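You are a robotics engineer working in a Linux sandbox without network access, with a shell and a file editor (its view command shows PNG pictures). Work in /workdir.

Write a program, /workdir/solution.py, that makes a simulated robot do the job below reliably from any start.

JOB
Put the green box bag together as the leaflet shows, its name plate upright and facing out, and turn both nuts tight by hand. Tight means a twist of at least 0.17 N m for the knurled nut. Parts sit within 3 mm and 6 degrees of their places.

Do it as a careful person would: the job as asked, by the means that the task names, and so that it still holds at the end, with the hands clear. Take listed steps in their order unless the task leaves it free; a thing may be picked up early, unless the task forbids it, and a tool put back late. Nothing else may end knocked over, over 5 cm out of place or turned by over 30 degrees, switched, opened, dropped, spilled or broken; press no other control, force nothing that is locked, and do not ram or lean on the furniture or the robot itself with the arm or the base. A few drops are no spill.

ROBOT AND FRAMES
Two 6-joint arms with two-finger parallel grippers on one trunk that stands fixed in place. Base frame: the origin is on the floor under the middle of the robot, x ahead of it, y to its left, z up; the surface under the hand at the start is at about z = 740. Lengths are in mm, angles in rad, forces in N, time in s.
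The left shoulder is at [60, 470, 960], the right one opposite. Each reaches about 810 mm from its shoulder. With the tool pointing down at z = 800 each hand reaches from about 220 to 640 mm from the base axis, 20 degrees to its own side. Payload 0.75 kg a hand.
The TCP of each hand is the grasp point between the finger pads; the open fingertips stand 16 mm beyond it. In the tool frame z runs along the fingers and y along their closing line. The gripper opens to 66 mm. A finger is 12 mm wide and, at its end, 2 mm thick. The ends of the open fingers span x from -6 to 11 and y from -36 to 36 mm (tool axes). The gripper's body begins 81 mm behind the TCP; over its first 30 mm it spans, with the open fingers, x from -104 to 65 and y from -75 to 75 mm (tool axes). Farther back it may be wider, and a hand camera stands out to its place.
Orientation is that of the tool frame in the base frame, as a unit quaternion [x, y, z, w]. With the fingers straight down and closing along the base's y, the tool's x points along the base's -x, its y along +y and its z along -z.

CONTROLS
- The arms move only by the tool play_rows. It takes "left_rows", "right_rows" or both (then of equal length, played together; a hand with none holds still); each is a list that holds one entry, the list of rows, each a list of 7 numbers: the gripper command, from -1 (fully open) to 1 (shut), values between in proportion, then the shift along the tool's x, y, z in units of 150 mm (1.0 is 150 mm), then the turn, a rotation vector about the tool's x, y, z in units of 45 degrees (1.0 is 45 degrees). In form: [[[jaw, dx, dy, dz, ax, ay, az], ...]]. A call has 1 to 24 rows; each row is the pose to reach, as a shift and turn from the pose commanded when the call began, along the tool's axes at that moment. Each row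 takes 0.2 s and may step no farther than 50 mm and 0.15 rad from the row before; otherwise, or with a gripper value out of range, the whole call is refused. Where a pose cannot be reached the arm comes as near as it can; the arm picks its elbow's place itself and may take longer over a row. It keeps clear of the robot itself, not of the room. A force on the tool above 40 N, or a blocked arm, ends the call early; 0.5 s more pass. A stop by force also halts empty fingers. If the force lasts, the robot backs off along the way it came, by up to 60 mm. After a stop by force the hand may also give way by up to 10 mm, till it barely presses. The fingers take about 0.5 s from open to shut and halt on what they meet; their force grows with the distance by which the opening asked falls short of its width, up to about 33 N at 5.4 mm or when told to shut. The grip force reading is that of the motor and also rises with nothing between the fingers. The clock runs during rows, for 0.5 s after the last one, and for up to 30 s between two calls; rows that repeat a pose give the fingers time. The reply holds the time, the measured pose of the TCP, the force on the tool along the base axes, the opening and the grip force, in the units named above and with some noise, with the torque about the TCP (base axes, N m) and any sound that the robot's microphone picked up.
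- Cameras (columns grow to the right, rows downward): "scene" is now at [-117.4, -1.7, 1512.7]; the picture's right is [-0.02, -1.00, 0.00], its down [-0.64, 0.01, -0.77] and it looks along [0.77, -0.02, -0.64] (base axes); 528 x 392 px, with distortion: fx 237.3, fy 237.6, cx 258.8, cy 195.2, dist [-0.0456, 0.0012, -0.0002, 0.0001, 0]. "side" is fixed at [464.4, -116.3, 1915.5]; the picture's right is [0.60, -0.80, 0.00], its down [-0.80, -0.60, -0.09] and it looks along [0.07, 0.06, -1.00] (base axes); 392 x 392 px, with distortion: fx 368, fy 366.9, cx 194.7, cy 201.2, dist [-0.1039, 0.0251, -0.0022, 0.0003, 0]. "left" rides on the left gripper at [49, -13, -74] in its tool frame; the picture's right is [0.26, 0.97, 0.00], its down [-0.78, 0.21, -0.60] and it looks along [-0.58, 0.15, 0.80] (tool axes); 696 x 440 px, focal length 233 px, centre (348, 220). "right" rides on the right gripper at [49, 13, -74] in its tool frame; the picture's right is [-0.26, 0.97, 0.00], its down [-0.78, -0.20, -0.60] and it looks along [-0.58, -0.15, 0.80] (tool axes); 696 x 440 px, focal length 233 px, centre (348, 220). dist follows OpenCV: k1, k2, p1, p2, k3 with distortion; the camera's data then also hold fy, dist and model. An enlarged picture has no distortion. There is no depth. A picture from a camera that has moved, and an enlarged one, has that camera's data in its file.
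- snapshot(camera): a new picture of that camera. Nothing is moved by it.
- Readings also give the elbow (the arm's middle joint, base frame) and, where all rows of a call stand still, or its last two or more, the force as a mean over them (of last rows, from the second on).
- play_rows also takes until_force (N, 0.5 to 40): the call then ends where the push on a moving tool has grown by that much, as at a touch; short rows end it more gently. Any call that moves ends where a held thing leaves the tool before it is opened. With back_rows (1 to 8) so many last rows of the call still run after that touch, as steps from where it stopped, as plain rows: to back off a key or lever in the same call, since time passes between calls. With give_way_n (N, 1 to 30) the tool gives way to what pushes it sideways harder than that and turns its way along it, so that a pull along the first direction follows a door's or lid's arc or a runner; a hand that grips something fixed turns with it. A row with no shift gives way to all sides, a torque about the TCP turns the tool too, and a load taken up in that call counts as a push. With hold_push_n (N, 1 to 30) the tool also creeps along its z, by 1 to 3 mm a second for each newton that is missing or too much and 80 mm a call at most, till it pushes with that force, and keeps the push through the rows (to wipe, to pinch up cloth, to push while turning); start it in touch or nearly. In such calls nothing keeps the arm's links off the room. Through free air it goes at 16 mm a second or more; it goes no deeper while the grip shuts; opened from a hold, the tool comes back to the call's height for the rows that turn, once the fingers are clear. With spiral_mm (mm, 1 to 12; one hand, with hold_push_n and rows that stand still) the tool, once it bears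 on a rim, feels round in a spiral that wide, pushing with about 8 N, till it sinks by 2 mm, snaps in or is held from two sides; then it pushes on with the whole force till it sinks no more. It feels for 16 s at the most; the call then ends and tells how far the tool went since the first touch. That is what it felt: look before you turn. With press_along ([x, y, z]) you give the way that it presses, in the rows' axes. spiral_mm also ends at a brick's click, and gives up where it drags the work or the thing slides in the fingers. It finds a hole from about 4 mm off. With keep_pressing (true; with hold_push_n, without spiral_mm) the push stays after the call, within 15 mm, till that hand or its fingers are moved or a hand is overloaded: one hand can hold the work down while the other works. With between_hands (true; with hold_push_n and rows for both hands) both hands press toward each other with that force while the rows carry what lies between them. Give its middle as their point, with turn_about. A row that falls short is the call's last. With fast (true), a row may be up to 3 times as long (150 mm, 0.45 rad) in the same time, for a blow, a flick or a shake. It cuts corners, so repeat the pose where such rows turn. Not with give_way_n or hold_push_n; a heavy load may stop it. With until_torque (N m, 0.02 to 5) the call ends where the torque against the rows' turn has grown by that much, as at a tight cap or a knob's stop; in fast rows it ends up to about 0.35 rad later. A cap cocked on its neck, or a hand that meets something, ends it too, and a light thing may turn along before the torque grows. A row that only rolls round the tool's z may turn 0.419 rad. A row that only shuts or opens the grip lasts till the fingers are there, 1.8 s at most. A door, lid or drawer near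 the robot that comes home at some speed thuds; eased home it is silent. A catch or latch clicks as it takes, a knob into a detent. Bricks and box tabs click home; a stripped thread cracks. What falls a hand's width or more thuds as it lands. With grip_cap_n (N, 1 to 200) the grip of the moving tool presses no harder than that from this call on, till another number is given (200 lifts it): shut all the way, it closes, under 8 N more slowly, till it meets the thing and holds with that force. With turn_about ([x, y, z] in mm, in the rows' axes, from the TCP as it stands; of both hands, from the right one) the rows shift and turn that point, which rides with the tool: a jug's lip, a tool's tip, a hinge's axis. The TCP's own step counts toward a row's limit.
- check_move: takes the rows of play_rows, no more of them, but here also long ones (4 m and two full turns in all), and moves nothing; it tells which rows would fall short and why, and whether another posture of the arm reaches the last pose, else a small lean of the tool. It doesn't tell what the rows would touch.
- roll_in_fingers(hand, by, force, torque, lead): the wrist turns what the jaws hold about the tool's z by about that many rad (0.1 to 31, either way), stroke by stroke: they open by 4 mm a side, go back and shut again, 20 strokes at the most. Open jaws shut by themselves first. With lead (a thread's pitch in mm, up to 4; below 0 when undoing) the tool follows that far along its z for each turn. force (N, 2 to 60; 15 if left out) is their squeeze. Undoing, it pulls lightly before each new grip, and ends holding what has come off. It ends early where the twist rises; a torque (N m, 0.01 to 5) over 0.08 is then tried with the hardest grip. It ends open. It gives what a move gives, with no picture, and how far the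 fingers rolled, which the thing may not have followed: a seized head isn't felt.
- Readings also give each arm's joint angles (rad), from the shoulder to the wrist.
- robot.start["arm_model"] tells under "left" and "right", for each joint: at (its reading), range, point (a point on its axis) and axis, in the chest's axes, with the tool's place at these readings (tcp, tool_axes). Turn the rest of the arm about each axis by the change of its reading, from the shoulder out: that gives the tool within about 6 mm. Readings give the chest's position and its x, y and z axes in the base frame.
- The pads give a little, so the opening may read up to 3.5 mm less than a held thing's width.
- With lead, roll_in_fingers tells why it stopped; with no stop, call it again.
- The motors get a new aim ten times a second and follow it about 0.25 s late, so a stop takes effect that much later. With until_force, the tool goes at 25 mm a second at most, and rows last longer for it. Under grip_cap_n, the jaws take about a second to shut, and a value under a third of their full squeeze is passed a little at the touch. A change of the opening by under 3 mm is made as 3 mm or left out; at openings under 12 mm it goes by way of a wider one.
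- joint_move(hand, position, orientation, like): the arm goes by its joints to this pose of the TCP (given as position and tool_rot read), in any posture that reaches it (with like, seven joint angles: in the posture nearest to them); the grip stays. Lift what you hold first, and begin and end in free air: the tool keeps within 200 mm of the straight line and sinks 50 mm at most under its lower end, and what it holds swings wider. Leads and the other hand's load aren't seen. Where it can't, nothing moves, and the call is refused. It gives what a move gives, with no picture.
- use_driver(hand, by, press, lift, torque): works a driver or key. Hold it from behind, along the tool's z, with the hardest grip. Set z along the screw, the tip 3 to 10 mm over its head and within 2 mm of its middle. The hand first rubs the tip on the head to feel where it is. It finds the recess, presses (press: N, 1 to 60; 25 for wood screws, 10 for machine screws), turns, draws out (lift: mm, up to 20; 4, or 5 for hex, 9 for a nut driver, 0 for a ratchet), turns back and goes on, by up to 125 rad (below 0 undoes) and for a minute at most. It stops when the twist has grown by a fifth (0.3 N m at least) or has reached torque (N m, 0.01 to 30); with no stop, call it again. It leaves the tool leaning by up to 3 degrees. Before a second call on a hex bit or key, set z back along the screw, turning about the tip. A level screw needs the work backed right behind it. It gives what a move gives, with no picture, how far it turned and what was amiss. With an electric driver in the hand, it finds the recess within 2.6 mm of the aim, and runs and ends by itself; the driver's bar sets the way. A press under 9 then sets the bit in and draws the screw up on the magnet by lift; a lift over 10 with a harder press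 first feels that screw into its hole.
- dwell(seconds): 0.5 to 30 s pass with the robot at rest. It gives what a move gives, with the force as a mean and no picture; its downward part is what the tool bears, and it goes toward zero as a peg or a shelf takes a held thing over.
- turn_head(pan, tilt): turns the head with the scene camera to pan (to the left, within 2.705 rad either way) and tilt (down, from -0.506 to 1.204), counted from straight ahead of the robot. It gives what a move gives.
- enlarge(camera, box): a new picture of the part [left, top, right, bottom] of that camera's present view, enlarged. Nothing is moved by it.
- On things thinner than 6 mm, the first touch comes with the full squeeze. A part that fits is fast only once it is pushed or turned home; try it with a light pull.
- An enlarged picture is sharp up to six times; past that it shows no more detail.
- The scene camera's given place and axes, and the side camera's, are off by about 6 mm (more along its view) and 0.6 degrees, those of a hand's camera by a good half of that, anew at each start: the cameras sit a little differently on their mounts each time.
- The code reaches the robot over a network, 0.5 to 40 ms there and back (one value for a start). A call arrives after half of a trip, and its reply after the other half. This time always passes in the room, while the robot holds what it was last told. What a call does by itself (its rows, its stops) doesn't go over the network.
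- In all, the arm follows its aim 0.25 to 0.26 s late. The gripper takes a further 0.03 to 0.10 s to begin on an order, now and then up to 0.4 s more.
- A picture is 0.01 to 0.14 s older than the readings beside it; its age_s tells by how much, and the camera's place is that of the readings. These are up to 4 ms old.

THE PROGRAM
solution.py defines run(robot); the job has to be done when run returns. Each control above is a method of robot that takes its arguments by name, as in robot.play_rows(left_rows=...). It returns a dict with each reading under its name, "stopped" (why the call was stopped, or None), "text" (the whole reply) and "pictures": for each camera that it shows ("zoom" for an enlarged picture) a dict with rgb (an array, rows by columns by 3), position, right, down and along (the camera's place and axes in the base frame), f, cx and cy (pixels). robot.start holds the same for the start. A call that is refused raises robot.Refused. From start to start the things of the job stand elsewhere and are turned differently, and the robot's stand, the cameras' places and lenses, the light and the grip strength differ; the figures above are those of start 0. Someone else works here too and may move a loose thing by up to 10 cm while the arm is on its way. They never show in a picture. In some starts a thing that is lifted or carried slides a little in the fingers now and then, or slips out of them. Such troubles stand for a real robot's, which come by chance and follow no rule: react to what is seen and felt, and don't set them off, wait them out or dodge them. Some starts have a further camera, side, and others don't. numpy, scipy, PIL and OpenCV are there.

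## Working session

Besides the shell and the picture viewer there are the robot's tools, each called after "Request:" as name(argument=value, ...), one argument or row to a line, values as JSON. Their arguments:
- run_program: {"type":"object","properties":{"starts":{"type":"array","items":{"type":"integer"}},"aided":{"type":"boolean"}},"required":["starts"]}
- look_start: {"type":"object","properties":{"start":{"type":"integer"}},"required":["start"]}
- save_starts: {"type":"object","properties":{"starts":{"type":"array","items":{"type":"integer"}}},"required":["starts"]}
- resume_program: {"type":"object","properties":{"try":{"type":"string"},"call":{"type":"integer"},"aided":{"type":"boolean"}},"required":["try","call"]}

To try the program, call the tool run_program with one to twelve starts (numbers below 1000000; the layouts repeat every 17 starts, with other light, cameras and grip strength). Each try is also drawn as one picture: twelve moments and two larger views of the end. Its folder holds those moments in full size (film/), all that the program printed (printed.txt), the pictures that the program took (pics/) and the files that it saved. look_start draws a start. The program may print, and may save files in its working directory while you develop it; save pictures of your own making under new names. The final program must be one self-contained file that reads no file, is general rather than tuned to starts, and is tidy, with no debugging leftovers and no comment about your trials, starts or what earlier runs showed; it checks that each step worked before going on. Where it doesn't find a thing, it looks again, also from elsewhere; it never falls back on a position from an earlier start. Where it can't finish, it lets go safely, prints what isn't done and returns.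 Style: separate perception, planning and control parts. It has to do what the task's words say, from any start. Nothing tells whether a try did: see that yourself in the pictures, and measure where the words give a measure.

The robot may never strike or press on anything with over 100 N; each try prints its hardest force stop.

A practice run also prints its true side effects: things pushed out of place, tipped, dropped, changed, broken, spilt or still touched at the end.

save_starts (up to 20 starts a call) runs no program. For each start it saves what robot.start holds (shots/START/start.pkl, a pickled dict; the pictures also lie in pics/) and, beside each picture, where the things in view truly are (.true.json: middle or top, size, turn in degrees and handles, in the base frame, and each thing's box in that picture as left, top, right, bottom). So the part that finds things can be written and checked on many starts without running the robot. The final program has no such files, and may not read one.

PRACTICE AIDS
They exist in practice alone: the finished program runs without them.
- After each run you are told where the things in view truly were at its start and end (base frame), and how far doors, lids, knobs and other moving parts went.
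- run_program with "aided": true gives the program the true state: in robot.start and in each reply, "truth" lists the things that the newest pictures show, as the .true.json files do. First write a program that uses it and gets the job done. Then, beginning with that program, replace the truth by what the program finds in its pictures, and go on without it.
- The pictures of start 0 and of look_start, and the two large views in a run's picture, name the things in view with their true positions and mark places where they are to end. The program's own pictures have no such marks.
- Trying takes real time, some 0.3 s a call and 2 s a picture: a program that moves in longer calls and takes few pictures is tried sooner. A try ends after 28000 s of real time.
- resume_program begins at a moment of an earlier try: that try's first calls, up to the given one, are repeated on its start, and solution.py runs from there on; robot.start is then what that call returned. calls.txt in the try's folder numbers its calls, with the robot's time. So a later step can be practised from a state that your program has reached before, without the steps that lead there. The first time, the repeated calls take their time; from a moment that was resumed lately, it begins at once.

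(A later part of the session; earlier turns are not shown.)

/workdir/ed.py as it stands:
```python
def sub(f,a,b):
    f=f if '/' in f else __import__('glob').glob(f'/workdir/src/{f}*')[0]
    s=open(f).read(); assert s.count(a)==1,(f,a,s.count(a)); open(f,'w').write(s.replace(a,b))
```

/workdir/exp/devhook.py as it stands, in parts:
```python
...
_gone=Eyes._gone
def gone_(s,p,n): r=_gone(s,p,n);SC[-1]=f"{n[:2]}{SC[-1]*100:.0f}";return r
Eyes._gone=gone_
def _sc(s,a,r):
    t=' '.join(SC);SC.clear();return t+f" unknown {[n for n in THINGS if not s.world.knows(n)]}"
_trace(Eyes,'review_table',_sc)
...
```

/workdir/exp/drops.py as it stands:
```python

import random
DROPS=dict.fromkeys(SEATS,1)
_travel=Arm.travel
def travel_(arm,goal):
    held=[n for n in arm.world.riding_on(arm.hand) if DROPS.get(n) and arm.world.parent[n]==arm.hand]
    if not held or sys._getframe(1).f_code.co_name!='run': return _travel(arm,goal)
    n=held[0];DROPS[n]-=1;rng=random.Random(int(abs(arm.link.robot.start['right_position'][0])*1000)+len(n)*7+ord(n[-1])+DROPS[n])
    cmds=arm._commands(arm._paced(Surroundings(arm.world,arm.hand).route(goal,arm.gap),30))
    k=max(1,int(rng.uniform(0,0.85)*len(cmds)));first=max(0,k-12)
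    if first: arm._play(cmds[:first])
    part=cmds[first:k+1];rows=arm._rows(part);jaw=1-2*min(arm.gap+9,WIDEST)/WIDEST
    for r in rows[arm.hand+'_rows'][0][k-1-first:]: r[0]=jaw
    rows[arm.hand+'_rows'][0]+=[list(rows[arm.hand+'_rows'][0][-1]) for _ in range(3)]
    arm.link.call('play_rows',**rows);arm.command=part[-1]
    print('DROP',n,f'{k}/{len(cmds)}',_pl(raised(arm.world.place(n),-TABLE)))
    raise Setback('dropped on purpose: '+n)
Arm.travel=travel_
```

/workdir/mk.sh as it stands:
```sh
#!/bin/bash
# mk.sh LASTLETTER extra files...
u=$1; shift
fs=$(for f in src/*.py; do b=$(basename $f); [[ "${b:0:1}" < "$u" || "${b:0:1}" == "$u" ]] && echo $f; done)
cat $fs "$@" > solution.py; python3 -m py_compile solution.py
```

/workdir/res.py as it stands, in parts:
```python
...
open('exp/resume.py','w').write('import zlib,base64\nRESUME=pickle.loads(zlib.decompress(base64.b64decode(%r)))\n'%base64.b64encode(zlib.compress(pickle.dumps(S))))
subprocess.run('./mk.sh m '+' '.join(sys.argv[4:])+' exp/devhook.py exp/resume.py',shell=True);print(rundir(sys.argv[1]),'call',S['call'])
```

```bash
cd /workdir && python3 - <<'E'
from ed import sub
sub('exp/devhook.py','''def gone_(s,p,n): r=_gone(s,p,n);SC[-1]=f"{n[:2]}{SC[-1]*100:.0f}";return r''','''def gone_(s,p,n):
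    r=_gone(s,p,n)
    if SC and not isinstance(SC[-1],str): SC[-1]=f"{n[:2]}{SC[-1]*100:.0f}"
    return r''')
sub('exp/devhook.py',"t=' '.join(SC)","t=' '.join(map(str,SC))")
E
./mk.sh m exp/devhook.py exp/drops.py; cat src/h_eyes.py src/k_control.py
```

```text
# =============================================================================
# Perception: taking pictures and keeping the world up to date
# =============================================================================

# How a thing may have moved unseen: a swing round the closing line of the fingers, and a doubt.
SLIDES = [(0.0, spread(3, 0, 0, 2)), (0.0, spread(18, 0, 0, 10))]
SLIPS = [(0.0, np.array([1.5, 0.3, 1.5, 0.02, 0.04, 0.02]))] + [
    (swing * DEG, np.array([5, 0.5, 5, 0.03, 0.15, 0.03])) for swing in (0, 22, -22, 44, -44, 66, -66, 88, -88)]


class Eyes:
    def __init__(self, link, world, pictures):
        self.link, self.world = link, world
        self.whole = {camera: Picture(camera, pictures[camera]) for camera in ("scene", *HANDS)}
        self.unread = {"plate"}

    def picture(self, camera, points=None, margin=8.0):
        """A new picture, enlarged as far as the points and a margin (mm) round them allow."""
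        whole = self.whole[camera]
        eye = self.world.place(whole.camera)
        low, size = np.zeros(2), whole.size
        if points is not None:
            depth = apply(inverse(eye), points)[:, 2]
            pixels = whole.pixels(eye, points)
            seen = (depth > 20) & whole.holds(pixels, -60)
            if seen.any():
                border = (margin * whole.f / depth[seen])[:, None]
                corners = np.clip([(pixels[seen] - border).min(0), (pixels[seen] + border).max(0)], 0, whole.size)
                size = whole.size * np.clip(((corners[1] - corners[0]) / whole.size).max(), 1 / 6, 1)
                low = np.clip(corners.mean(0) - size / 2, 0, whole.size - size)
        if size[0] > 0.9 * whole.size[0]:
            data = self.link.call("snapshot", camera=camera)["pictures"][camera]
        else:
            data = self.link.call("enlarge", camera=camera, box=np.r_[low, low + size].tolist())["pictures"]["zoom"]
        return Picture(camera, data, self.world.readings())

    def table_pictures(self):
        return [self.picture("scene", np.vstack([box((215, 750), ys, (TABLE,)), box((720,), ys, (TABLE + 90,))]), 0)
                for ys in ((-20, 520), (-520, 20))]

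    def outline(self, names):
        return np.vstack([apply(place, shape.cloud) for shape, place in self.world.bodies(names)])

    # --- things whose place is known ------------------------------------------------------------------------

    def _track(self, picture, name):
        """Measures a thing. If it doesn't fit well where it was, it may have slid: on the table, or in the fingers."""
        world, parent = self.world, self.world.parent[name]
        if parent in HANDS:
            slides, about = SLIPS, world.place(parent) @ pose(PAD)
        else:
            slides, about = () if parent == "bag" else SLIDES, pose(world.place(name)[:3, 3])
        spins = kind_of(name).is_round and abs(world.place(name)[:3, 2] @ about[:3, 2]) > 0.9
        start = world.snapshot()
        share = world.measure(picture, name)
        best = share or 0.0, world.snapshot()
        for swing, slide in slides:
            if share is None or best[0] > (0.68 if swing else 0.8):
                break
            world.restore(start)
            world.local[name] = pose(PAD, rot_y(swing)) @ pose(-PAD) @ world.local[name]
            world.shake(parent if parent in STOCK else name, slide * [1, 1, 1, 1, 1, not spins], about)
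            wider = world.measure(picture, name) or 0.0
            if wider > max(best[0] + 0.08, 0.72 if swing or best[0] >= ENOUGH_EDGES else 0.63):
                best = wider, world.snapshot()
        world.restore(best[1])
        return best[0] >= ENOUGH_EDGES

    def _read(self, picture, name):
        """Tells which way round a part is from what its face shows, unless that is settled."""
        if name in self.unread:
            flip, settled = READERS[name](picture, self.world, name)
            if flip is not None:
                self.world.flip(name, flip)
            if settled:
                self.unread.remove(name)

    def look(self, camera, names, points=None, also=()):
        """Measures the things, and in passing some more, in one picture; returns those that were seen."""
        doubt = max(np.sqrt(np.trace(self.world.doubt(camera + " camera", name)[:3, :3])) for name in names)
        picture = self.picture(camera, self.outline(names) if points is None else points, 6 + 3 * doubt)
        seen = {name for name in names if self._track(picture, name)}
        for name in seen:
            self._read(picture, name)
        return seen | {name for name in also if (self.world.measure(picture, name) or 0) >= ENOUGH_EDGES}

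    # --- things that stand somewhere on the table -----------------------------------------------------------

    def _confirm(self, camera, name, place):
        """Takes a closer picture of a guess, and keeps it if the edges bear it out."""
        world, saved = self.world, self.world.snapshot()
        world.put(name, place, spread(4, 0.1, 0.1, 0.1 if kind_of(name).is_round else 3))
        telling = list(world.load_of(name)) if name in STOCK else []
        if self.look(camera, [*telling, name]) & set(telling or [name]):
            return True
        world.restore(saved)
        return False

    def _search(self, camera, pictures):
        """Searches some pictures of the table for all that isn't known and should be standing upright."""
        world = self.world
        for name in THINGS:
            if not world.knows(name) and not world.in_bag(name) and name not in world.upset:
                overview = Overview(pictures, world, world.things())
                any(self._confirm(camera, name, place) for place in guesses(overview, name, world.load_of(name)))

    def _gone(self, pictures, name):
        """The bag is checked by its edges, the mirror (which has no colour of its own) only from close by."""
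        if name == "bag":
            return not self.look("scene", [name])
        others = [thing for thing in self.world.things() if thing not in (name, *self.world.load_of(name))]
        return name != "mirror" and Overview(pictures, self.world, others).score(self.world.bodies([name])) < 0.22

    def review_table(self):
        """Looks over the table with the scene camera, and searches for what has moved or is missing."""
        world, pictures = self.world, self.table_pictures()
        gone = [name for name in world.things() if world.parent[name] in (None, *STOCK) and self._gone(pictures, name)]
        for name in {world.parent[name] or name for name in gone}:
            world.forget(name)
        self._search("scene", pictures)

    def look_about(self, hand):
        """Measures all that a hand's camera shows, which also teaches the arm's errors, and searches for the rest."""
        picture = self.picture(hand)
        for name in [hand, *self.world.things()]:
            if name not in STOCK:
                self.world.measure(picture, name)
        self._search(hand, [picture])
        return picture

    # --- things that may lie anyhow -------------------------------------------------------------------------

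    def _pose_search(self, name, pictures):
        views = []
        for picture in pictures:
            with self.world.as_in(picture):
                views.append(Evidence(picture, self.world))
        return PoseSearch(name, views, apply(self.world.last_place[name], kind_of(name).shape.middle))

    def likely_spots(self, name, pictures):
        """Where the middle of a lost part may be, the likeliest first."""
        search = self._pose_search(name, pictures)
        places = search.best(3, by_middle=True)
        scores = search.score(places, 1.2)
        return search.middles(places[scores > max(0.4 * scores.max(), 0.05)])

    def _fit_guess(self, name, pictures):
        """Fits a part to some pictures; returns the mean share of its edges that are there, and what else speaks
        for the fit: that it explains many edges, and that it cuts into nothing."""
        world, shares, extent, signs = self.world, [], 1.0, 0.0
        for picture in pictures[::-1]:
            with world.as_in(picture):
                share = world.measure(picture, name)
                if share is not None:
                    shares, extent = shares + [share], extent + share * world.edges(picture, name).extent
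                signs += 0.15 * hole_shows(picture, world, name) if name in NUTS else 0.0
        others = self.outline([thing for thing in world.things() if thing != name] or [name])
        overlap = -kind_of(name).shape.distance(apply(inverse(world.place(name)), others), -2.0) - 2
        return np.mean(shares or [0.0]), signs + 0.15 * np.log(extent) - 0.05 * overlap

    def identify(self, name, pictures, least):
        """Makes out how a lost part lies from some close pictures; keeps the best fit if it is at least so good."""
        world, kind, search = self.world, kind_of(name), self._pose_search(name, pictures)
        start = world.snapshot()
        best = -np.inf, 0.0, start
        for place, doubt, favour in search.guesses():
            world.restore(start)
            world.put(name, place, np.full(6, 1e-3))
            world.shake(name, doubt, pose(search.middles(place)))
            fit, signs = self._fit_guess(name, pictures)
            merit = fit + signs + favour + 0.2 * search.score(world.place(name)) / len(pictures) + 0.02 * place[2, 2]
            best = max(best, (merit, fit, world.snapshot()), key=lambda one: one[0])
        world.restore(best[2] if best[1] >= least else start)
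        if world.knows(name):
            world.upset.discard(name)
            self._choose_flip(name, pictures)
        return world.knows(name)

    def _choose_flip(self, name, pictures):
        """A flat part likely lies the way round that is nearest to how it was; its face may tell better."""
        world, kind = self.world, kind_of(name)
        if kind.is_flat:
            changes = inverse(world.last_place[name]) @ world.place(name) @ kind.flips
            likeness = np.trace(changes[:, :3, :3], axis1=1, axis2=2) + 2 * changes[:, 2, 2] - norm(changes[:, :3, 3]) / 60
            world.flip(name, kind.flips[likeness.argmax()])
        if name in READERS:
            self.unread.add(name)
            for picture in pictures[::-1]:
                with world.as_in(picture):
                    self._read(picture, name)


# =============================================================================
# Control: the arms
# =============================================================================

class Setback(Exception):
    """A move or a step didn't work out."""


class Link:
    """Calls the robot, and hands each reply's readings to the world."""

    def __init__(self, robot, world):
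        self.robot, self.world, self.last = robot, world, robot.start
        self._read(robot.start)

    def _read(self, reply):
        self.last = reply
        for hand in HANDS:
            q = np.delete(reply[hand + "_joint angles"], 2)
            slope = jacobian(hand, q)[:3]
            miss = reply[hand + "_position"] - forward(hand, q)[:3, 3]
            q = q + slope.T @ np.linalg.solve(slope @ slope.T + 150 ** 2 * np.eye(3), miss)
            self.world.read(hand, q, reply[hand + "_finger_gap"])

    def call(self, control, **arguments):
        try:
            reply = getattr(self.robot, control)(**arguments)
        except self.robot.Refused as refusal:
            raise Setback(f"{control} was refused: {refusal}") from refusal
        if "left_joint angles" in reply:
            self._read(reply)
        return reply


class Arm:
    """The joints stop short of their command by their friction. That is made up for, and a pose is met best when
    every joint comes in from the same side each time."""

    FRICTION = np.array([2.3, 14, 4.5, 2.7, 2, 3.4]) / 1000
    RUN_UP = np.array([16, 20, 12, 22, 14, 22]) / 1000
    EASE_IN = (0.3, 0.55, 0.75, 0.88, 0.96, 1.0)

    def __init__(self, link, world, hand):
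        self.link, self.world, self.hand = link, world, hand
        self.command, self.opening = world.joints[hand], WIDEST
        self.sag, self.side = np.array([0, 18, 7, 0, 2, 0]) / 1000, np.ones(6)

    @property
    def tool(self):
        return self.world.place(self.hand)

    @property
    def gap(self):
        return self.world.gap[self.hand]

    @property
    def twist(self):
        """The torque with which the wrist, pointing down, turns clockwise."""
        return self.link.last[self.hand + "_moment"][2]

    def _rows(self, commands):
        start = inverse(forward(self.hand, self.command))
        steps = [step_between(np.eye(4), start @ forward(self.hand, q)) for q in commands]
        jaw = 1 - 2 * self.opening / WIDEST
        return {self.hand + "_rows": [[[jaw, *(s[:3] / 150).tolist(), *(s[3:] / (45 * DEG)).tolist()] for s in steps]]}

    def _play(self, commands, **options):
        for first in range(0, len(commands), 24):
            part = commands[first:first + 24]
            reply = self.link.call("play_rows", **self._rows(part), **options)
            self.command = part[-1]
            if reply["stopped"] or np.abs(self.world.joints[self.hand] - self.command).max() > 0.15:
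                self.command = self.world.joints[self.hand]
                raise Setback(f"the {self.hand} arm was stopped: {reply['stopped']}")

    def _aim(self):
        """The joint angles that the present command is meant to give."""
        return self.command + self.sag - self.FRICTION * self.side

    def _commands(self, joints):
        """Commands that bring the joints to these angles one after another, in spite of sag and friction."""
        commands, before = [], self._aim()
        for q in joints:
            turning = (q - before) * self.side < -0.002
            self.side = np.where(turning, -self.side, self.side)
            before = np.where((q - before) * self.side > 0, q, before)
            commands.append(q - self.sag + self.FRICTION * self.side)
        return commands

    def _learn(self, rate):
        self.sag = self.sag + rate * (self.world.joints[self.hand] - self._aim())

    def _paced(self, path, pace):
        """Rows along a path of joint angles, starting and ending gently."""
        fine = np.vstack([np.linspace(a, b, int(np.abs(b - a).max() / 0.04) + 2) for a, b in zip(path, path[1:])])
        tools = [forward(self.hand, q) for q in fine]
        steps = np.array([step_between(a, b) for a, b in zip(tools, tools[1:])])
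        time = np.r_[0, np.cumsum(np.maximum(norm(steps[:, :3]), 290 * norm(steps[:, 3:])) / pace + 1e-9)]
        count = int(np.ceil(time[-1])) + 2
        rates = np.minimum(np.minimum(np.arange(1, count + 1), np.arange(count, 0, -1)), 3)
        rates = rates if 3 * time[-1] <= 1.05 * rates.sum() else np.insert(rates, count // 2, 3)
        at = np.cumsum(rates) / rates.sum() * time[-1]
        return list(np.array([np.interp(at, time, joint) for joint in fine.T]).T)

    def follow(self, path, pace=30.0, free=True):
        self._play(self._commands(self._paced(path, pace)))
        if free:
            self._learn(0.6)

    def line(self, *goals, pace=8.0):
        """Goes straight to one pose after another."""
        start = self.world.tool_at(self.hand, self._aim())
        tools = [start]
        for a, b in zip((start, *goals), goals):
            step = step_between(a, b)
            count = int(max(norm(step[:3]), 200 * norm(step[3:])) / 15) + 1
            tools += [nudged(a, step * (k + 1) / count) for k in range(count)]
        self.follow([self.world.joints_for(self.hand, tool) for tool in tools], pace, free=False)

    def sink(self, goal):
        """Goes straight to a pose, and makes up for it where the joints stop a little short."""
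        along = unit(step_between(self.tool, goal)[:3])
        self.line(goal, pace=5)
        for _ in range(2):
            if 1.2 < step_between(self.tool, goal)[:3] @ along < 6:
                self._learn(0.8)
                self.line(goal, pace=5)

    def rise(self, by, pace=8.0):
        self.line(raised(self.world.tool_at(self.hand, self._aim()), by), pace=pace)

    def press(self, force, level):
        """Sinks in small steps until the tool is down at a level and pushes with a force; tells whether it does."""
        for _ in range(25):
            push = self.link.last[self.hand + "_ft_force"][2]
            if push > force * (1 if self.tool[2, 3] < level + 2.5 else 2.5):
                return True
            self.rise(-1.5, 1.5)
        return False

    def rolled_to(self, angle):
        """The roll that brings the wrist to an angle from the middle of its range."""
        return angle + SIDE[self.hand] * self.command[5]

    def roll(self, angle, sink=0.0, step=0.14, **options):
        """Turns the tool about its own axis, sinking a little on the way; tells whether it got all the way round."""
        change = np.linalg.solve(jacobian(self.hand, self._aim()), [0, 0, -sink, 0, 0, 0])
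        change[5] -= SIDE[self.hand] * angle
        count = int(abs(angle) / step) + 1
        commands = self.command + np.outer(np.arange(1, count + 1) / count, change)
        slack = (self.world.joints[self.hand] - self.command) * [1, 1, 1, 1, 1, 0]
        try:
            for part in np.array_split(commands, int(abs(angle) / 2.9) + 1):
                self._play(part, **options)
        except Setback:
            self._play([self.command - slack])
            return False
        return True

    def unwind(self):
        """Takes the twist off the wrist."""
        self._play([np.r_[self.command[:5], self.world.joints[self.hand][5]]] * 2)

    def travel(self, goal):
        self.follow(Surroundings(self.world, self.hand).route(goal, max(self.gap, self.opening)))

    def get_clear(self):
        path = Surroundings(self.world, self.hand).way_out(self.gap)
        if len(path) > 1:
            self.follow(path, 10.0)

    def jump(self, q):
        """Goes by its joints through free air; this also tells the robot the command outright."""
        tool = forward(self.hand, q)
        self.link.call("joint_move", hand=self.hand, position=tool[:3, 3].tolist(),
                       orientation=Rotation.from_matrix(tool[:3, :3]).as_quat().tolist(), like=np.insert(q, 2, 0).tolist())
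        self.command = q

    def miss(self, goal, points, along):
        """How far points that ride on the tool are from where they should be: across a direction, and along it."""
        off = apply(self.tool, points) - apply(goal, points)
        return norm(off - np.outer(off @ along, along)).max(), np.abs(off @ along).max()

    def settle(self, goal, points, along, tolerance, tries=10):
        """Comes in along a direction, again and again, until the points (tool frame) are where the goal has them."""
        q = self.world.joints_for(self.hand, goal)
        back = self.world.joints_for(self.hand, pose(-12 * along) @ goal)
        side = np.where(q - back < -0.003, -1.0, 1.0)
        run_up = back - side * self.RUN_UP
        for k in range(tries):
            self._play(self._commands(self._paced([self._aim(), back], 20) + [run_up]
                                      + [run_up + (q - run_up) * share for share in self.EASE_IN]))
            across, short = self.miss(goal, points, along)
            self._learn(0.85 if across > 2 or short > 3 else 0.4)
            if max(across / tolerance, short / 1.2) < 1 + 0.1 * k:
                return True
        return False

    def pause(self):
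        self._play([self.command] * 3)

    def open_to(self, opening):
        self.opening = min(opening, WIDEST)
        self.pause()

    def shut(self, force):
        self.opening = 0.0
        self._play([self.command] * 5, grip_cap_n=force)
```

```bash
cd /workdir && cat src/l_hands.py
```

```text
# =============================================================================
# Control: what a hand does with a part
# =============================================================================

HOME = {hand: backward(hand, pose((200, 620 * side, 1050), pointing_down(0.3 * side))) for hand, side in SIDE.items()}
GENTLE_GRIP, TURNING_GRIP, FULL_GRIP = 9, 15, 200


class Hand:
    def __init__(self, link, world, eyes, name):
        self.link, self.world, self.eyes, self.name = link, world, eyes, name
        self.arm, self.part, self.grip = Arm(link, world, name), None, None

    def at_home(self):
        return np.abs(self.world.joints[self.name] - HOME[self.name]).max() < 0.1

    def park(self):
        if not self.at_home():
            self.arm.travel(self.world.tool_at(self.name, HOME[self.name]))
            self.arm.jump(HOME[self.name])

    def tool_for(self, place):
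        """The tool's pose that has the held part at a place."""
        return place @ self.world.relative(self.part, self.name)

    def underside(self):
        """The held part's lower corners, in the tool frame."""
        shape = kind_of(self.part).shape
        return apply(self.world.relative(self.name, self.part), box(*zip(shape.low[:2], shape.high[:2]), (0,)))

    def slip(self):
        """How far (mm, rad) the held part is from where the grip has it."""
        step = step_between(self.grip.tool @ pose(PAD), self.world.relative(self.part, self.name) @ pose(PAD))
        return norm(step[:3]), norm(step[3:])

    def present_grip(self):
        return self.grip.slid_to(self.world.relative(self.part, self.name))

    def see(self, name, also=()):
        if name not in self.eyes.look(self.name, [name], also=also):
            raise Setback(f"the {self.name} hand doesn't see the {name}")

    def holds(self, grip):
        return max(grip.width - 4.5 - 10 * grip.pinch.soft, 1) < self.arm.gap < grip.width + 2.5

    def is_empty(self):
        return self.arm.gap <= 1

    def check_hold(self):
        if self.is_empty():
            raise Setback(f"the {self.part} has slipped out of the {self.name} hand")
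        if self.slip()[1] > 20 * DEG:
            raise Setback(f"the {self.part} isn't held the way that was planned")

    def _check_load(self):
        if not self.is_empty() and self.part != "bag":
            self.eyes.look(self.name, [self.part])
        self.check_hold()

    def _lift(self):
        """How high a part is lifted before it goes anywhere; the bag droops in the fingers."""
        return LIFT + (22 if self.part == "bag" else 4)

    def _note_hold(self, part, grip):
        """The pads have centred the part and squared it up."""
        frame = self.world.relative(self.name, part) @ grip.pinch.frame
        across = frame[:3, 1] * np.sign(frame[1, 1])
        squared = pose(frame[:3, 3] * [1, 0, 1], turn(np.cross(across, Y)) @ frame[:3, :3])
        self.part, self.grip = part, grip
        self.world.put(part, squared @ inverse(grip.pinch.frame), np.full(6, 1e-3), self.name)
        self.world.shake(part, np.array([1.2, 0.4, 1.0, 0.015, 0.025, 0.015]), self.arm.tool @ pose(PAD))
        if grip.pinch.soft:
            self.world.shapes[part] = lining_shape(round(2 * self.arm.gap + 2) / 2)

    def _watch(self, part, planned):
        """Makes sure that a part is still about where it was planned for."""
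        if not self.eyes.look(self.name, [part]):
            self.world.miss(part)
            raise Setback(f"the {self.name} hand doesn't see the {part}")
        step = step_between(planned, self.world.place(part))
        if norm(step[:3]) > 12 or norm(step[3:]) > 20 * DEG:
            raise Setback(f"the {part} isn't where it was")

    def _reach_round(self, part, grip):
        """Brings the open fingers round a part by sight; returns the tool's pose there."""
        world, arm, planned = self.world, self.arm, self.world.place(part)

        def tool(back=0.0):
            return backed(gripping_pose(kind_of(part).shape, world.place(part), grip), back)

        stand_off, along = tool(grip.depth + STAND_OFF), tool()[:3, 2]
        arm.open_to(WIDEST if Surroundings(world, self.name).finger_room(stand_off, WIDEST) > 6 else grip.opening)
        arm.travel(stand_off)
        self._watch(part, planned)
        arm.open_to(grip.opening)
        for _ in range(3):
            arm.settle(tool(grip.depth + 4), FINGER_TIP[:4], along, 0.8)
            self._watch(part, planned)
            miss = arm.miss(tool(grip.depth + 4), FINGER_TIP[:4], along)[0]
            if miss < 1.2:
                break
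        if miss > 3:
            raise Setback(f"the {self.name} hand doesn't get to the {part}")
        arm.sink(tool())
        return tool()

    def take(self, part, grip):
        tool = self._reach_round(part, grip)
        self.arm.shut(GENTLE_GRIP if grip.pinch.soft else FULL_GRIP)
        if not self.holds(grip):
            self.arm.open_to(grip.opening)
            self.withdraw(part)
            self.world.lose(part)
            raise Setback(f"the {self.name} hand gets no proper hold of the {part}")
        self._note_hold(part, grip)
        self.arm.line(raised(tool, self._lift()), pace=6)
        self._check_load()

    def release(self, opening):
        self.arm.open_to(opening)
        self.world.shapes[self.part], self.part = kind_of(self.part).shape, None

    def withdraw(self, part):
        """Rises until the fingers are clear of a part; a finger that is under it is drawn out first."""
        shape = kind_of(part).shape
        if abs(self.arm.tool[2, 1]) > 0.25:
            self.arm.line(backed(self.arm.tool, depth_in(shape, self.world.relative(part, self.name), self.arm.gap) + 15))
        top = apply(self.world.place(part), shape.hull)[:, 2].max()
        tips = apply(self.arm.tool, fingertips(self.arm.gap))[:, 2].min()
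        self.arm.line(raised(self.arm.tool, max(top - tips, 0) + 20))
        self.arm.open_to(WIDEST)

    def set_down(self, goal):
        """Lowers the held part onto the table. Unless it stands upright there, it has to be looked for anew."""
        world, part = self.world, self.part
        self.arm.travel(self.tool_for(raised(goal, self._lift())))
        self._check_load()
        self.arm.settle(self.tool_for(raised(goal, self._lift() - 25)), self.underside(), -UP, 2.0, tries=4)
        self.arm.line(self.tool_for(raised(goal, -1.5)), pace=3)
        place = world.place(part)
        self.release(self.grip.parting)
        if is_upright(goal):
            place = pose((*place[:2, 3], TABLE), rot_z(yaw_of(place)))
        world.put(part, place, spread(2.5, 0.1, 0.1, 1.5))
        self.withdraw(part)
        if not is_upright(goal) or not self.eyes.look(self.name, [part]):
            world.lose(part)

    def press_on(self, part, spots, force):
        """Presses on a part with shut fingertips, and stays there."""
        cost, tool = pressing_pose(self.world, self.name, part, spots)
        if cost == np.inf:
            raise Setback(f"the {self.name} hand has no room to press on the {part}")
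        self.arm.shut(GENTLE_GRIP)
        self.arm.travel(raised(tool, 45))
        self.arm.settle(raised(tool, 25), FINGER_TIP[:4], -UP, 1.0, tries=5)
        self.arm.sink(raised(tool, 3))
        if not self.arm.press(force, tool[2, 3]):
            raise Setback(f"the {self.name} hand doesn't meet the {part}")

    def steady_bag(self, nut):
        """Takes hold of the bag by its handle, on the side that is far from a nut."""
        cost, tool = steadying_pose(self.world, self.name, nut)
        if cost == np.inf:
            raise Setback(f"the {self.name} hand has no room to hold the bag")
        aim = inverse(self.world.place("handle")) @ tool
        self.arm.open_to(WIDEST)
        self.arm.travel(raised(tool, 50))
        self.see("handle", also=["bag"])
        self.arm.settle(raised(self.world.place("handle") @ aim, 12), FINGER_TIP[:4], -UP, 1.0, tries=5)
        self.arm.sink(self.world.place("handle") @ aim)
        self.arm.shut(GENTLE_GRIP)
        if not 8 < self.arm.gap < 17:
            raise Setback(f"the {self.name} hand has no proper hold of the handle")

    def back_off(self):
        """After a setback: gets clear of things. A part that has left the fingers counts as lost."""
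        if self.part:
            self.arm.pause()
            if not self.is_empty():
                return self.arm.get_clear()
            self.world.lose(self.part)
            self.release(8.0)
        elif self.arm.opening == 0 and not self.is_empty():
            self.arm.open_to(self.arm.gap + 12)
        self.park()
        self.arm.open_to(WIDEST)


# =============================================================================
# Control: putting a part in
# =============================================================================

class Insertion:
    """Brings the part that a hand holds to its seat."""

    def __init__(self, hand, turned):
        self.hand, self.arm, self.world, self.eyes = hand, hand.arm, hand.world, hand.eyes
        self.part, self.fit, self.turned = hand.part, fit_of(hand.part), turned

    def tool(self, height):
        return self.hand.tool_for(raised(seat_of(self.world, self.part), height) @ self.turned)

    def height(self):
        """How far the held part is above its seat."""
        return apply(inverse(seat_of(self.world, self.part)) @ self.arm.tool, self.hand.underside())[:, 2].mean()

    def _look(self):
        """Measures the held part and what it goes into; returns what was seen."""
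        shape = kind_of(self.part).shape
        mouth = apply(raised(seat_of(self.world, self.part), self.fit.entry),
                      box(*zip(shape.low[:2] - 15, shape.high[:2] + 15), (0,)))
        points = np.vstack([self.eyes.outline([self.part]), mouth])
        names = list(dict.fromkeys(["bag", *self.fit.hosts, self.part]))
        return self.eyes.look("scene", names, points) | self.eyes.look(self.hand.name, names, points)

    def sight(self):
        self.hand.check_hold()
        seen = self._look()
        self.hand.check_hold()
        if "bag" not in seen:
            self.world.miss("bag")
        if not {self.part, "bag"} <= seen:
            raise Setback(f"the {self.part} and the bag are not both in sight")

    def line_up(self, stages):
        """Brings the held part to the first of some tool poses by sight, coming in toward the second."""
        for _ in range(4):
            start, end = stages()[:2]
            along = unit(step_between(start, end)[:3])
            self.arm.settle(start, self.hand.underside(), along, 0.6)
            self.sight()
            across, short = self.arm.miss(stages()[0], self.hand.underside(), along)
            if across < 0.9 and short < 1.6:
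                break
        if across > 3:
            raise Setback(f"the {self.part} can't be lined up with its place")

    def after_touch(self):
        self.world.shake("bag", spread(0.8, 0, 0, 0.3))
        self.world.shake(self.part, np.array([0.3, 0.1, 0.3, 0.005, 0.015, 0.005]), self.arm.tool @ pose(PAD))

    def _stages(self, corner):
        seat = seat_of(self.world, self.part)
        return [self.hand.tool_for(seat @ stage) for stage in lead_in(self.part, self.turned, corner)]

    def _steadiness(self, corner):
        """A stroke is steadiest when the shoulder keeps sinking and the elbow is well bent."""
        first, last = (self.world.joints_for(self.hand.name, tool) for tool in self._stages(corner)[:2])
        return min(last[1] - first[1], 0.005) / 0.01 + 2 * min(first[2], 1.0)

    def _sinks_to(self, tool, pace, slack):
        self.arm.line(tool, pace=pace)
        corners = self.hand.underside()
        return (apply(self.arm.tool, corners) - apply(tool, corners))[:, 2].mean() < slack

    def _engage(self):
        """Brings the part a little way in; tells whether it went."""
        corner = max(box(BOTH, BOTH, (0,))[:, :2], key=self._steadiness)
        self.line_up(lambda: self._stages(corner))
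        went = all(self._sinks_to(tool, 1.5, 4.0) for tool in self._stages(corner)[1:])
        self.after_touch()
        if went:
            self.sight()
        return went and self.height() < lead_in(self.part, self.turned, corner)[-1][2, 3] + 4.5

    def _slide_home(self):
        """Takes the part down as far as the fingers have room; tells whether it went."""
        last = Planner(self.world, self.part).release_height(self.hand.name, self.tool(0), self.hand.grip.parting)
        last = self.fit.entry / 3 if last is None else last
        heights = np.arange(last, max(self.fit.entry - 25, last + 1), 22)[::-1]
        return all(self._sinks_to(self.tool(height), 5, 6.0) for height in heights)

    def run(self):
        hand = self.hand
        self.arm.travel(self.tool(self.fit.entry + 20))
        for _ in range(4):
            self.sight()
            if self._engage() and self._slide_home():
                hand.release(hand.grip.parting)
                self.world.put(self.part, SEATS[self.part], spread(0.7, 1.5, 0.7, 0.5), "bag")
                return hand.withdraw(self.part)
            self.after_touch()
            self.arm.line(self.tool(self.fit.entry + 15))
        raise Setback(f"the {self.part} doesn't go in")


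# =============================================================================
# Control: the nuts
# =============================================================================

STROKE, NUT_OPENING = 5.6, 37.0
STROKE_SINKS = THREAD_PITCH * STROKE / (2 * np.pi)
SNUG, ENOUGH_TWIST, TIGHT = 0.08, 0.22, 0.34  # N m as read, of which about 0.03 is the wrist's own friction


def wound_back(world, hand, tool):
    """The turn about the upright that puts the wrist, with the tool pointing down, at the start of a stroke."""
    return pose(axes=rot_z(STROKE / 2 - SIDE[hand] * world.joints_for(hand, tool)[5]))


class ThreadStart(Insertion):
    """Sets the nut that a hand holds on its stud, and gives it its first turn."""

    def _takes(self):
        self.line_up(lambda: [self.tool(self.fit.entry + 3), self.tool(0)])
        self.arm.line(self.tool(self.fit.entry - 4), pace=1.5)
        turned = self.height() < self.fit.entry - 0.3 and self.arm.roll(STROKE, STROKE_SINKS, until_torque=SNUG)
        self.after_touch()
        self.hand.check_hold()
        return turned and {self.part, "bag"} <= self._look() and self.height() < self.fit.entry - 1.3

    def run(self):
        self.turned = self.turned @ wound_back(self.world, self.hand.name, self.tool(0))
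        self.arm.travel(self.tool(self.fit.entry + 20))
        for _ in range(3):
            self.sight()
            if self._takes():
                height = self.height()
                self.arm.rise(3)
                self.hand.release(NUT_OPENING)
                return self.world.put(self.part, raised(SEATS[self.part], height), spread(0.3, 1, 0.3, 0.1), "bag")
            self.arm.roll(self.arm.rolled_to(-STROKE / 2), -STROKE_SINKS)
            self.arm.line(self.tool(self.fit.entry + 15))
        raise Setback(f"the thread doesn't take the {self.part}")


class NutTurning:
    """Turns a nut that is on its stud."""

    def __init__(self, hand, nut):
        self.hand, self.nut, self.arm, self.world = hand, nut, hand.arm, hand.world
        self.light, self.firm = (Grip(kind_of(nut).shape, kind_of(nut).pinches[0], 0.0, False, on_axis)
                                 for on_axis in (True, False))

    def _tool(self, grip):
        place = self.world.place(self.nut)
        return place @ wound_back(self.world, self.hand.name, place @ grip.tool) @ grip.tool

    def _look(self):
        """Brass hardly shows on brass; the nut's place also follows from the parts round it."""
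        self.world.shake("bag", spread(1.5, 0, 0, 0.7))
        near = [self.nut.replace("nut", "washer"), "handle", "rim"]
        if not self.hand.eyes.look(self.hand.name, [self.nut], also=near):
            self.hand.see("bag")

    def _get_round(self, grip):
        """Brings the open fingers down round the nut."""
        self.arm.open_to(NUT_OPENING)
        self.arm.settle(raised(self._tool(grip), 22), FINGER_TIP[:4], -UP, 1.0)
        self.arm.sink(self._tool(grip))

    def come(self):
        if self.hand.at_home():
            self.arm.travel(raised(self._tool(self.firm), 45))
            self._look()
            self._get_round(self.firm)

    def _take_anew(self, grip, force, aside, deeper):
        """Opens, winds the wrist back, and takes the nut by its knurl, within so much aside and so much deeper."""
        self.arm.open_to(NUT_OPENING)
        self.arm.roll(self.arm.rolled_to(-STROKE / 2), step=0.41)
        for attempt in range(4):
            self._look()
            x, y, z = (inverse(self.arm.tool) @ self._tool(grip))[:3, 3]
            if abs(x) < aside + 0.5 * attempt and abs(y) < 3.5 and -deeper < z < 2.5:
                self.arm.shut(force)
                break
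            self._get_round(grip)
        if not self.hand.holds(grip):
            self.world.miss(self.nut)
            raise Setback(f"the {self.hand.name} hand gets no proper hold of the {self.nut}")

    def _let_go(self):
        self.arm.open_to(NUT_OPENING)
        self.hand.withdraw(self.nut)

    def run_down(self):
        """Turns the nut lightly, stroke by stroke, until it bears on its washer."""
        self.come()
        for _ in range(12):
            self._take_anew(self.light, TURNING_GRIP, 3.0, 5.5)
            free = self.arm.roll(STROKE, STROKE_SINKS, until_torque=SNUG)
            self.world.local[self.nut] = raised(self.world.local[self.nut], -STROKE_SINKS * (1 if free else 0.5))
            self.world.shake(self.nut, spread(0, 0.4, 0, 0))
            if not free and self.world.local[self.nut][2, 3] < SEATS[self.nut][2, 3] + 2.8:
                return self._let_go()
        raise Setback(f"the {self.nut} doesn't run down")

    def _turn_firmly(self):
        """Turns on in small steps until the nut is tight or the fingers slip; returns the twists on the way."""
        self._take_anew(self.firm, FULL_GRIP, 1.3, 3.8)
        twists, turned = [0.0], 0.0
        while turned < 1.2 and twists[-1] < TIGHT and (max(twists) < ENOUGH_TWIST or twists[-1] > max(twists) - 0.1):
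            step = 0.035 if twists[-1] > 0.13 else 0.07
            self.arm.roll(step)
            twists, turned = twists + [self.arm.twist], turned + step
        self.arm.unwind()
        return np.array(twists)

    def tighten(self):
        """The twist may rise and fall before the nut is home, so only a high one is believed at once. A grip that is
        too weak for that has to give enough twist several times over."""
        stalls = 0
        for _ in range(14):
            twists = self._turn_firmly()
            stalls = stalls + 1 if (twists[1:] + twists[:-1]).max() / 2 >= ENOUGH_TWIST else 0
            if twists[-1] >= TIGHT or stalls == 4:
                return self._let_go()
        raise Setback(f"the {self.nut} doesn't get tight")
```

Request:
run_program(
  starts=[1,2,5],
)

```text
start 1: the program ran to its end; ended at 976 s after 497 calls; force stops 0; side effects: none; picture: runs/032_start1/film.png
truly, at the start (base frame, mm): bag lining middle [583.0, 114.0, 788.0], turned -83.0 degrees; divider middle [475.0, 372.0, 791.0], turned -100.0 degrees; divider middle [462.0, 305.0, 791.0], turned -100.0 degrees; mirror panel middle [449.0, 234.0, 790.0], turned -100.0 degrees; name plate middle [437.0, 167.0, 762.0], turned -100.0 degrees; bag rim middle [448.0, -338.0, 757.0], turned -90.0 degrees; bag handle middle [596.0, -385.0, 776.0], turned -54.0 degrees; leather washer middle [280.0, -220.0, 744.0], turned -94.0 degrees; leather washer middle [655.0, -176.0, 744.0], turned -83.0 degrees; knurled nut middle [329.0, 106.0, 751.0], turned -43.0 degrees; knurled nut middle [254.0, 134.0, 751.0], turned 4.0 degrees; box bag middle [466.0, -50.0, 807.0], turned -90.0 degrees; panel holder middle [456.0, 272.0, 752.0], turned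 -100.0 degrees; rim rest middle [448.0, -338.0, 747.0], turned -90.0 degrees
truly, at the end (base frame, mm): bag lining middle [260.0, 14.0, 797.0], turned -90.0 degrees; divider middle [259.0, 48.0, 798.0], turned 0.0 degrees; divider middle [357.0, -20.0, 745.0], turned -13.0 degrees; mirror panel middle [447.0, 235.0, 790.0], turned -99.0 degrees; name plate middle [436.0, 168.0, 762.0], turned -99.0 degrees; bag rim middle [448.0, -338.0, 757.0], turned -90.0 degrees; bag handle middle [596.0, -385.0, 776.0], turned -54.0 degrees; leather washer middle [280.0, -220.0, 744.0], turned -94.0 degrees; leather washer middle [655.0, -176.0, 744.0], turned -83.0 degrees; knurled nut middle [358.0, 252.0, 751.0], turned 30.0 degrees; knurled nut middle [329.0, -273.0, 751.0], turned 64.0 degrees
Setback: dropped on purpose: lining
Setback: dropped on purpose: divider 1
Setback: dropped on purpose: divider 2
Setback: the left arm was stopped: stopped in row 6 (left hand): the held thing left the tool; the commanded pose is now the measured one
Setback: no way is found to move the divider 2
Setback: no way is found to move the divider 2
Setback: no way is found to move the divider 2
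Setback: no way is found to move the divider 2
Setback: no way is found to move the divider 2
Setback: no way is found to move the divider 2
Setback: no way is found to move the divider 2
Setback: no way is found to move the divider 2
Not done: fit the divider 2, fit the mirror, fit the plate, fit the rim, fit the handle, fit the washer 1, fit the washer 2, fit the nut 1, fit the nut 2, tighten the nut 1, tighten the nut 2

start 2: the program ran to its end; ended at 1235 s after 611 calls; force stops 0; side effects: none; picture: runs/032_start2/film.png
truly, at the start (base frame, mm): bag lining middle [588.0, 159.0, 788.0], turned 85.0 degrees; divider middle [457.0, 359.0, 791.0], turned -93.0 degrees; divider middle [454.0, 291.0, 791.0], turned -93.0 degrees; mirror panel middle [451.0, 219.0, 790.0], turned -93.0 degrees; name plate middle [448.0, 151.0, 762.0], turned -93.0 degrees; bag rim middle [414.0, -318.0, 757.0], turned -67.0 degrees; bag handle middle [654.0, -138.0, 776.0], turned 94.0 degrees; leather washer middle [533.0, -350.0, 744.0], turned -54.0 degrees; leather washer middle [620.0, -328.0, 744.0], turned 160.0 degrees; knurled nut middle [383.0, -4.0, 751.0], turned -18.0 degrees; knurled nut middle [343.0, 99.0, 751.0], turned -4.0 degrees; box bag middle [466.0, -50.0, 807.0], turned -90.0 degrees; rim rest middle [414.0, -318.0, 747.0], turned -67.0 degrees; panel holder middle [453.0, 257.0, 752.0], turned -93.0 degrees
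truly, at the end (base frame, mm): bag lining middle [261.0, 2.0, 797.0], turned 88.0 degrees; divider middle [262.0, 37.0, 798.0], turned 179.0 degrees; divider middle [260.0, -32.0, 798.0], turned -1.0 degrees; mirror panel middle [350.0, 110.0, 742.0], turned -79.0 degrees; name plate middle [447.0, 152.0, 762.0], turned -92.0 degrees; bag rim middle [414.0, -318.0, 757.0], turned -67.0 degrees; bag handle middle [654.0, -138.0, 776.0], turned 94.0 degrees; leather washer middle [533.0, -350.0, 744.0], turned -54.0 degrees; leather washer middle [620.0, -328.0, 744.0], turned 160.0 degrees; knurled nut middle [383.0, -4.0, 751.0], turned -18.0 degrees; knurled nut middle [322.0, -182.0, 751.0], turned -142.0 degrees
Setback: dropped on purpose: lining
Setback: dropped on purpose: divider 1
Setback: dropped on purpose: divider 2
Setback: dropped on purpose: mirror
Setback: no way is found to move the mirror
Setback: no way is found to move the mirror
Setback: no way is found to move the mirror
Setback: no way is found to move the mirror
Setback: no way is found to move the mirror
Setback: no way is found to move the mirror
Setback: no way is found to move the mirror
Setback: no way is found to move the mirror
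Setback: no way is found to move the mirror
Not done: fit the mirror, fit the plate, fit the rim, fit the handle, fit the washer 1, fit the washer 2, fit the nut 1, fit the nut 2, tighten the nut 1, tighten the nut 2

start 5: the program ran to its end; ended at 1264 s after 632 calls; force stops 0; side effects: none; picture: runs/032_start5/film.png
truly, at the start (base frame, mm): bag lining middle [608.0, 251.0, 788.0], turned 93.0 degrees; divider middle [469.0, 488.0, 791.0], turned -82.0 degrees; divider middle [478.0, 421.0, 791.0], turned -82.0 degrees; mirror panel middle [488.0, 350.0, 790.0], turned -82.0 degrees; name plate middle [497.0, 282.0, 762.0], turned -82.0 degrees; bag rim middle [485.0, -254.0, 757.0], turned -107.0 degrees; bag handle middle [618.0, -158.0, 776.0], turned -79.0 degrees; leather washer middle [685.0, -225.0, 744.0], turned -77.0 degrees; leather washer middle [557.0, -4.0, 744.0], turned -163.0 degrees; knurled nut middle [481.0, 215.0, 751.0], turned 162.0 degrees; knurled nut middle [328.0, 242.0, 751.0], turned -159.0 degrees; box bag middle [466.0, 50.0, 807.0], turned -90.0 degrees; panel holder middle [483.0, 387.0, 752.0], turned -82.0 degrees
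truly, at the end (base frame, mm): bag lining middle [272.0, 14.0, 797.0], turned -90.0 degrees; divider middle [272.0, 48.0, 798.0], turned 0.0 degrees; divider middle [272.0, -20.0, 798.0], turned -180.0 degrees; mirror panel middle [272.0, 14.0, 797.0], turned -90.0 degrees; name plate middle [431.0, 205.0, 742.0], turned -82.0 degrees; bag rim middle [485.0, -254.0, 757.0], turned -107.0 degrees; bag handle middle [618.0, -158.0, 776.0], turned -79.0 degrees; leather washer middle [685.0, -225.0, 744.0], turned -77.0 degrees; leather washer middle [557.0, -4.0, 744.0], turned -163.0 degrees; knurled nut middle [481.0, 215.0, 751.0], turned 162.0 degrees; knurled nut middle [328.0, 242.0, 751.0], turned -159.0 degrees
Setback: dropped on purpose: lining
Setback: dropped on purpose: divider 1
Setback: dropped on purpose: divider 2
Setback: dropped on purpose: mirror
Setback: dropped on purpose: plate
Setback: no way is found to move the plate
Setback: no way is found to move the plate
Setback: no way is found to move the plate
Setback: no way is found to move the plate
Setback: no way is found to move the plate
Setback: no way is found to move the plate
Setback: no way is found to move the plate
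Setback: no way is found to move the plate
Setback: no way is found to move the plate
Not done: fit the plate, fit the rim, fit the handle, fit the washer 1, fit the washer 2, fit the nut 1, fit the nut 2, tighten the nut 1, tighten the nut 2
```

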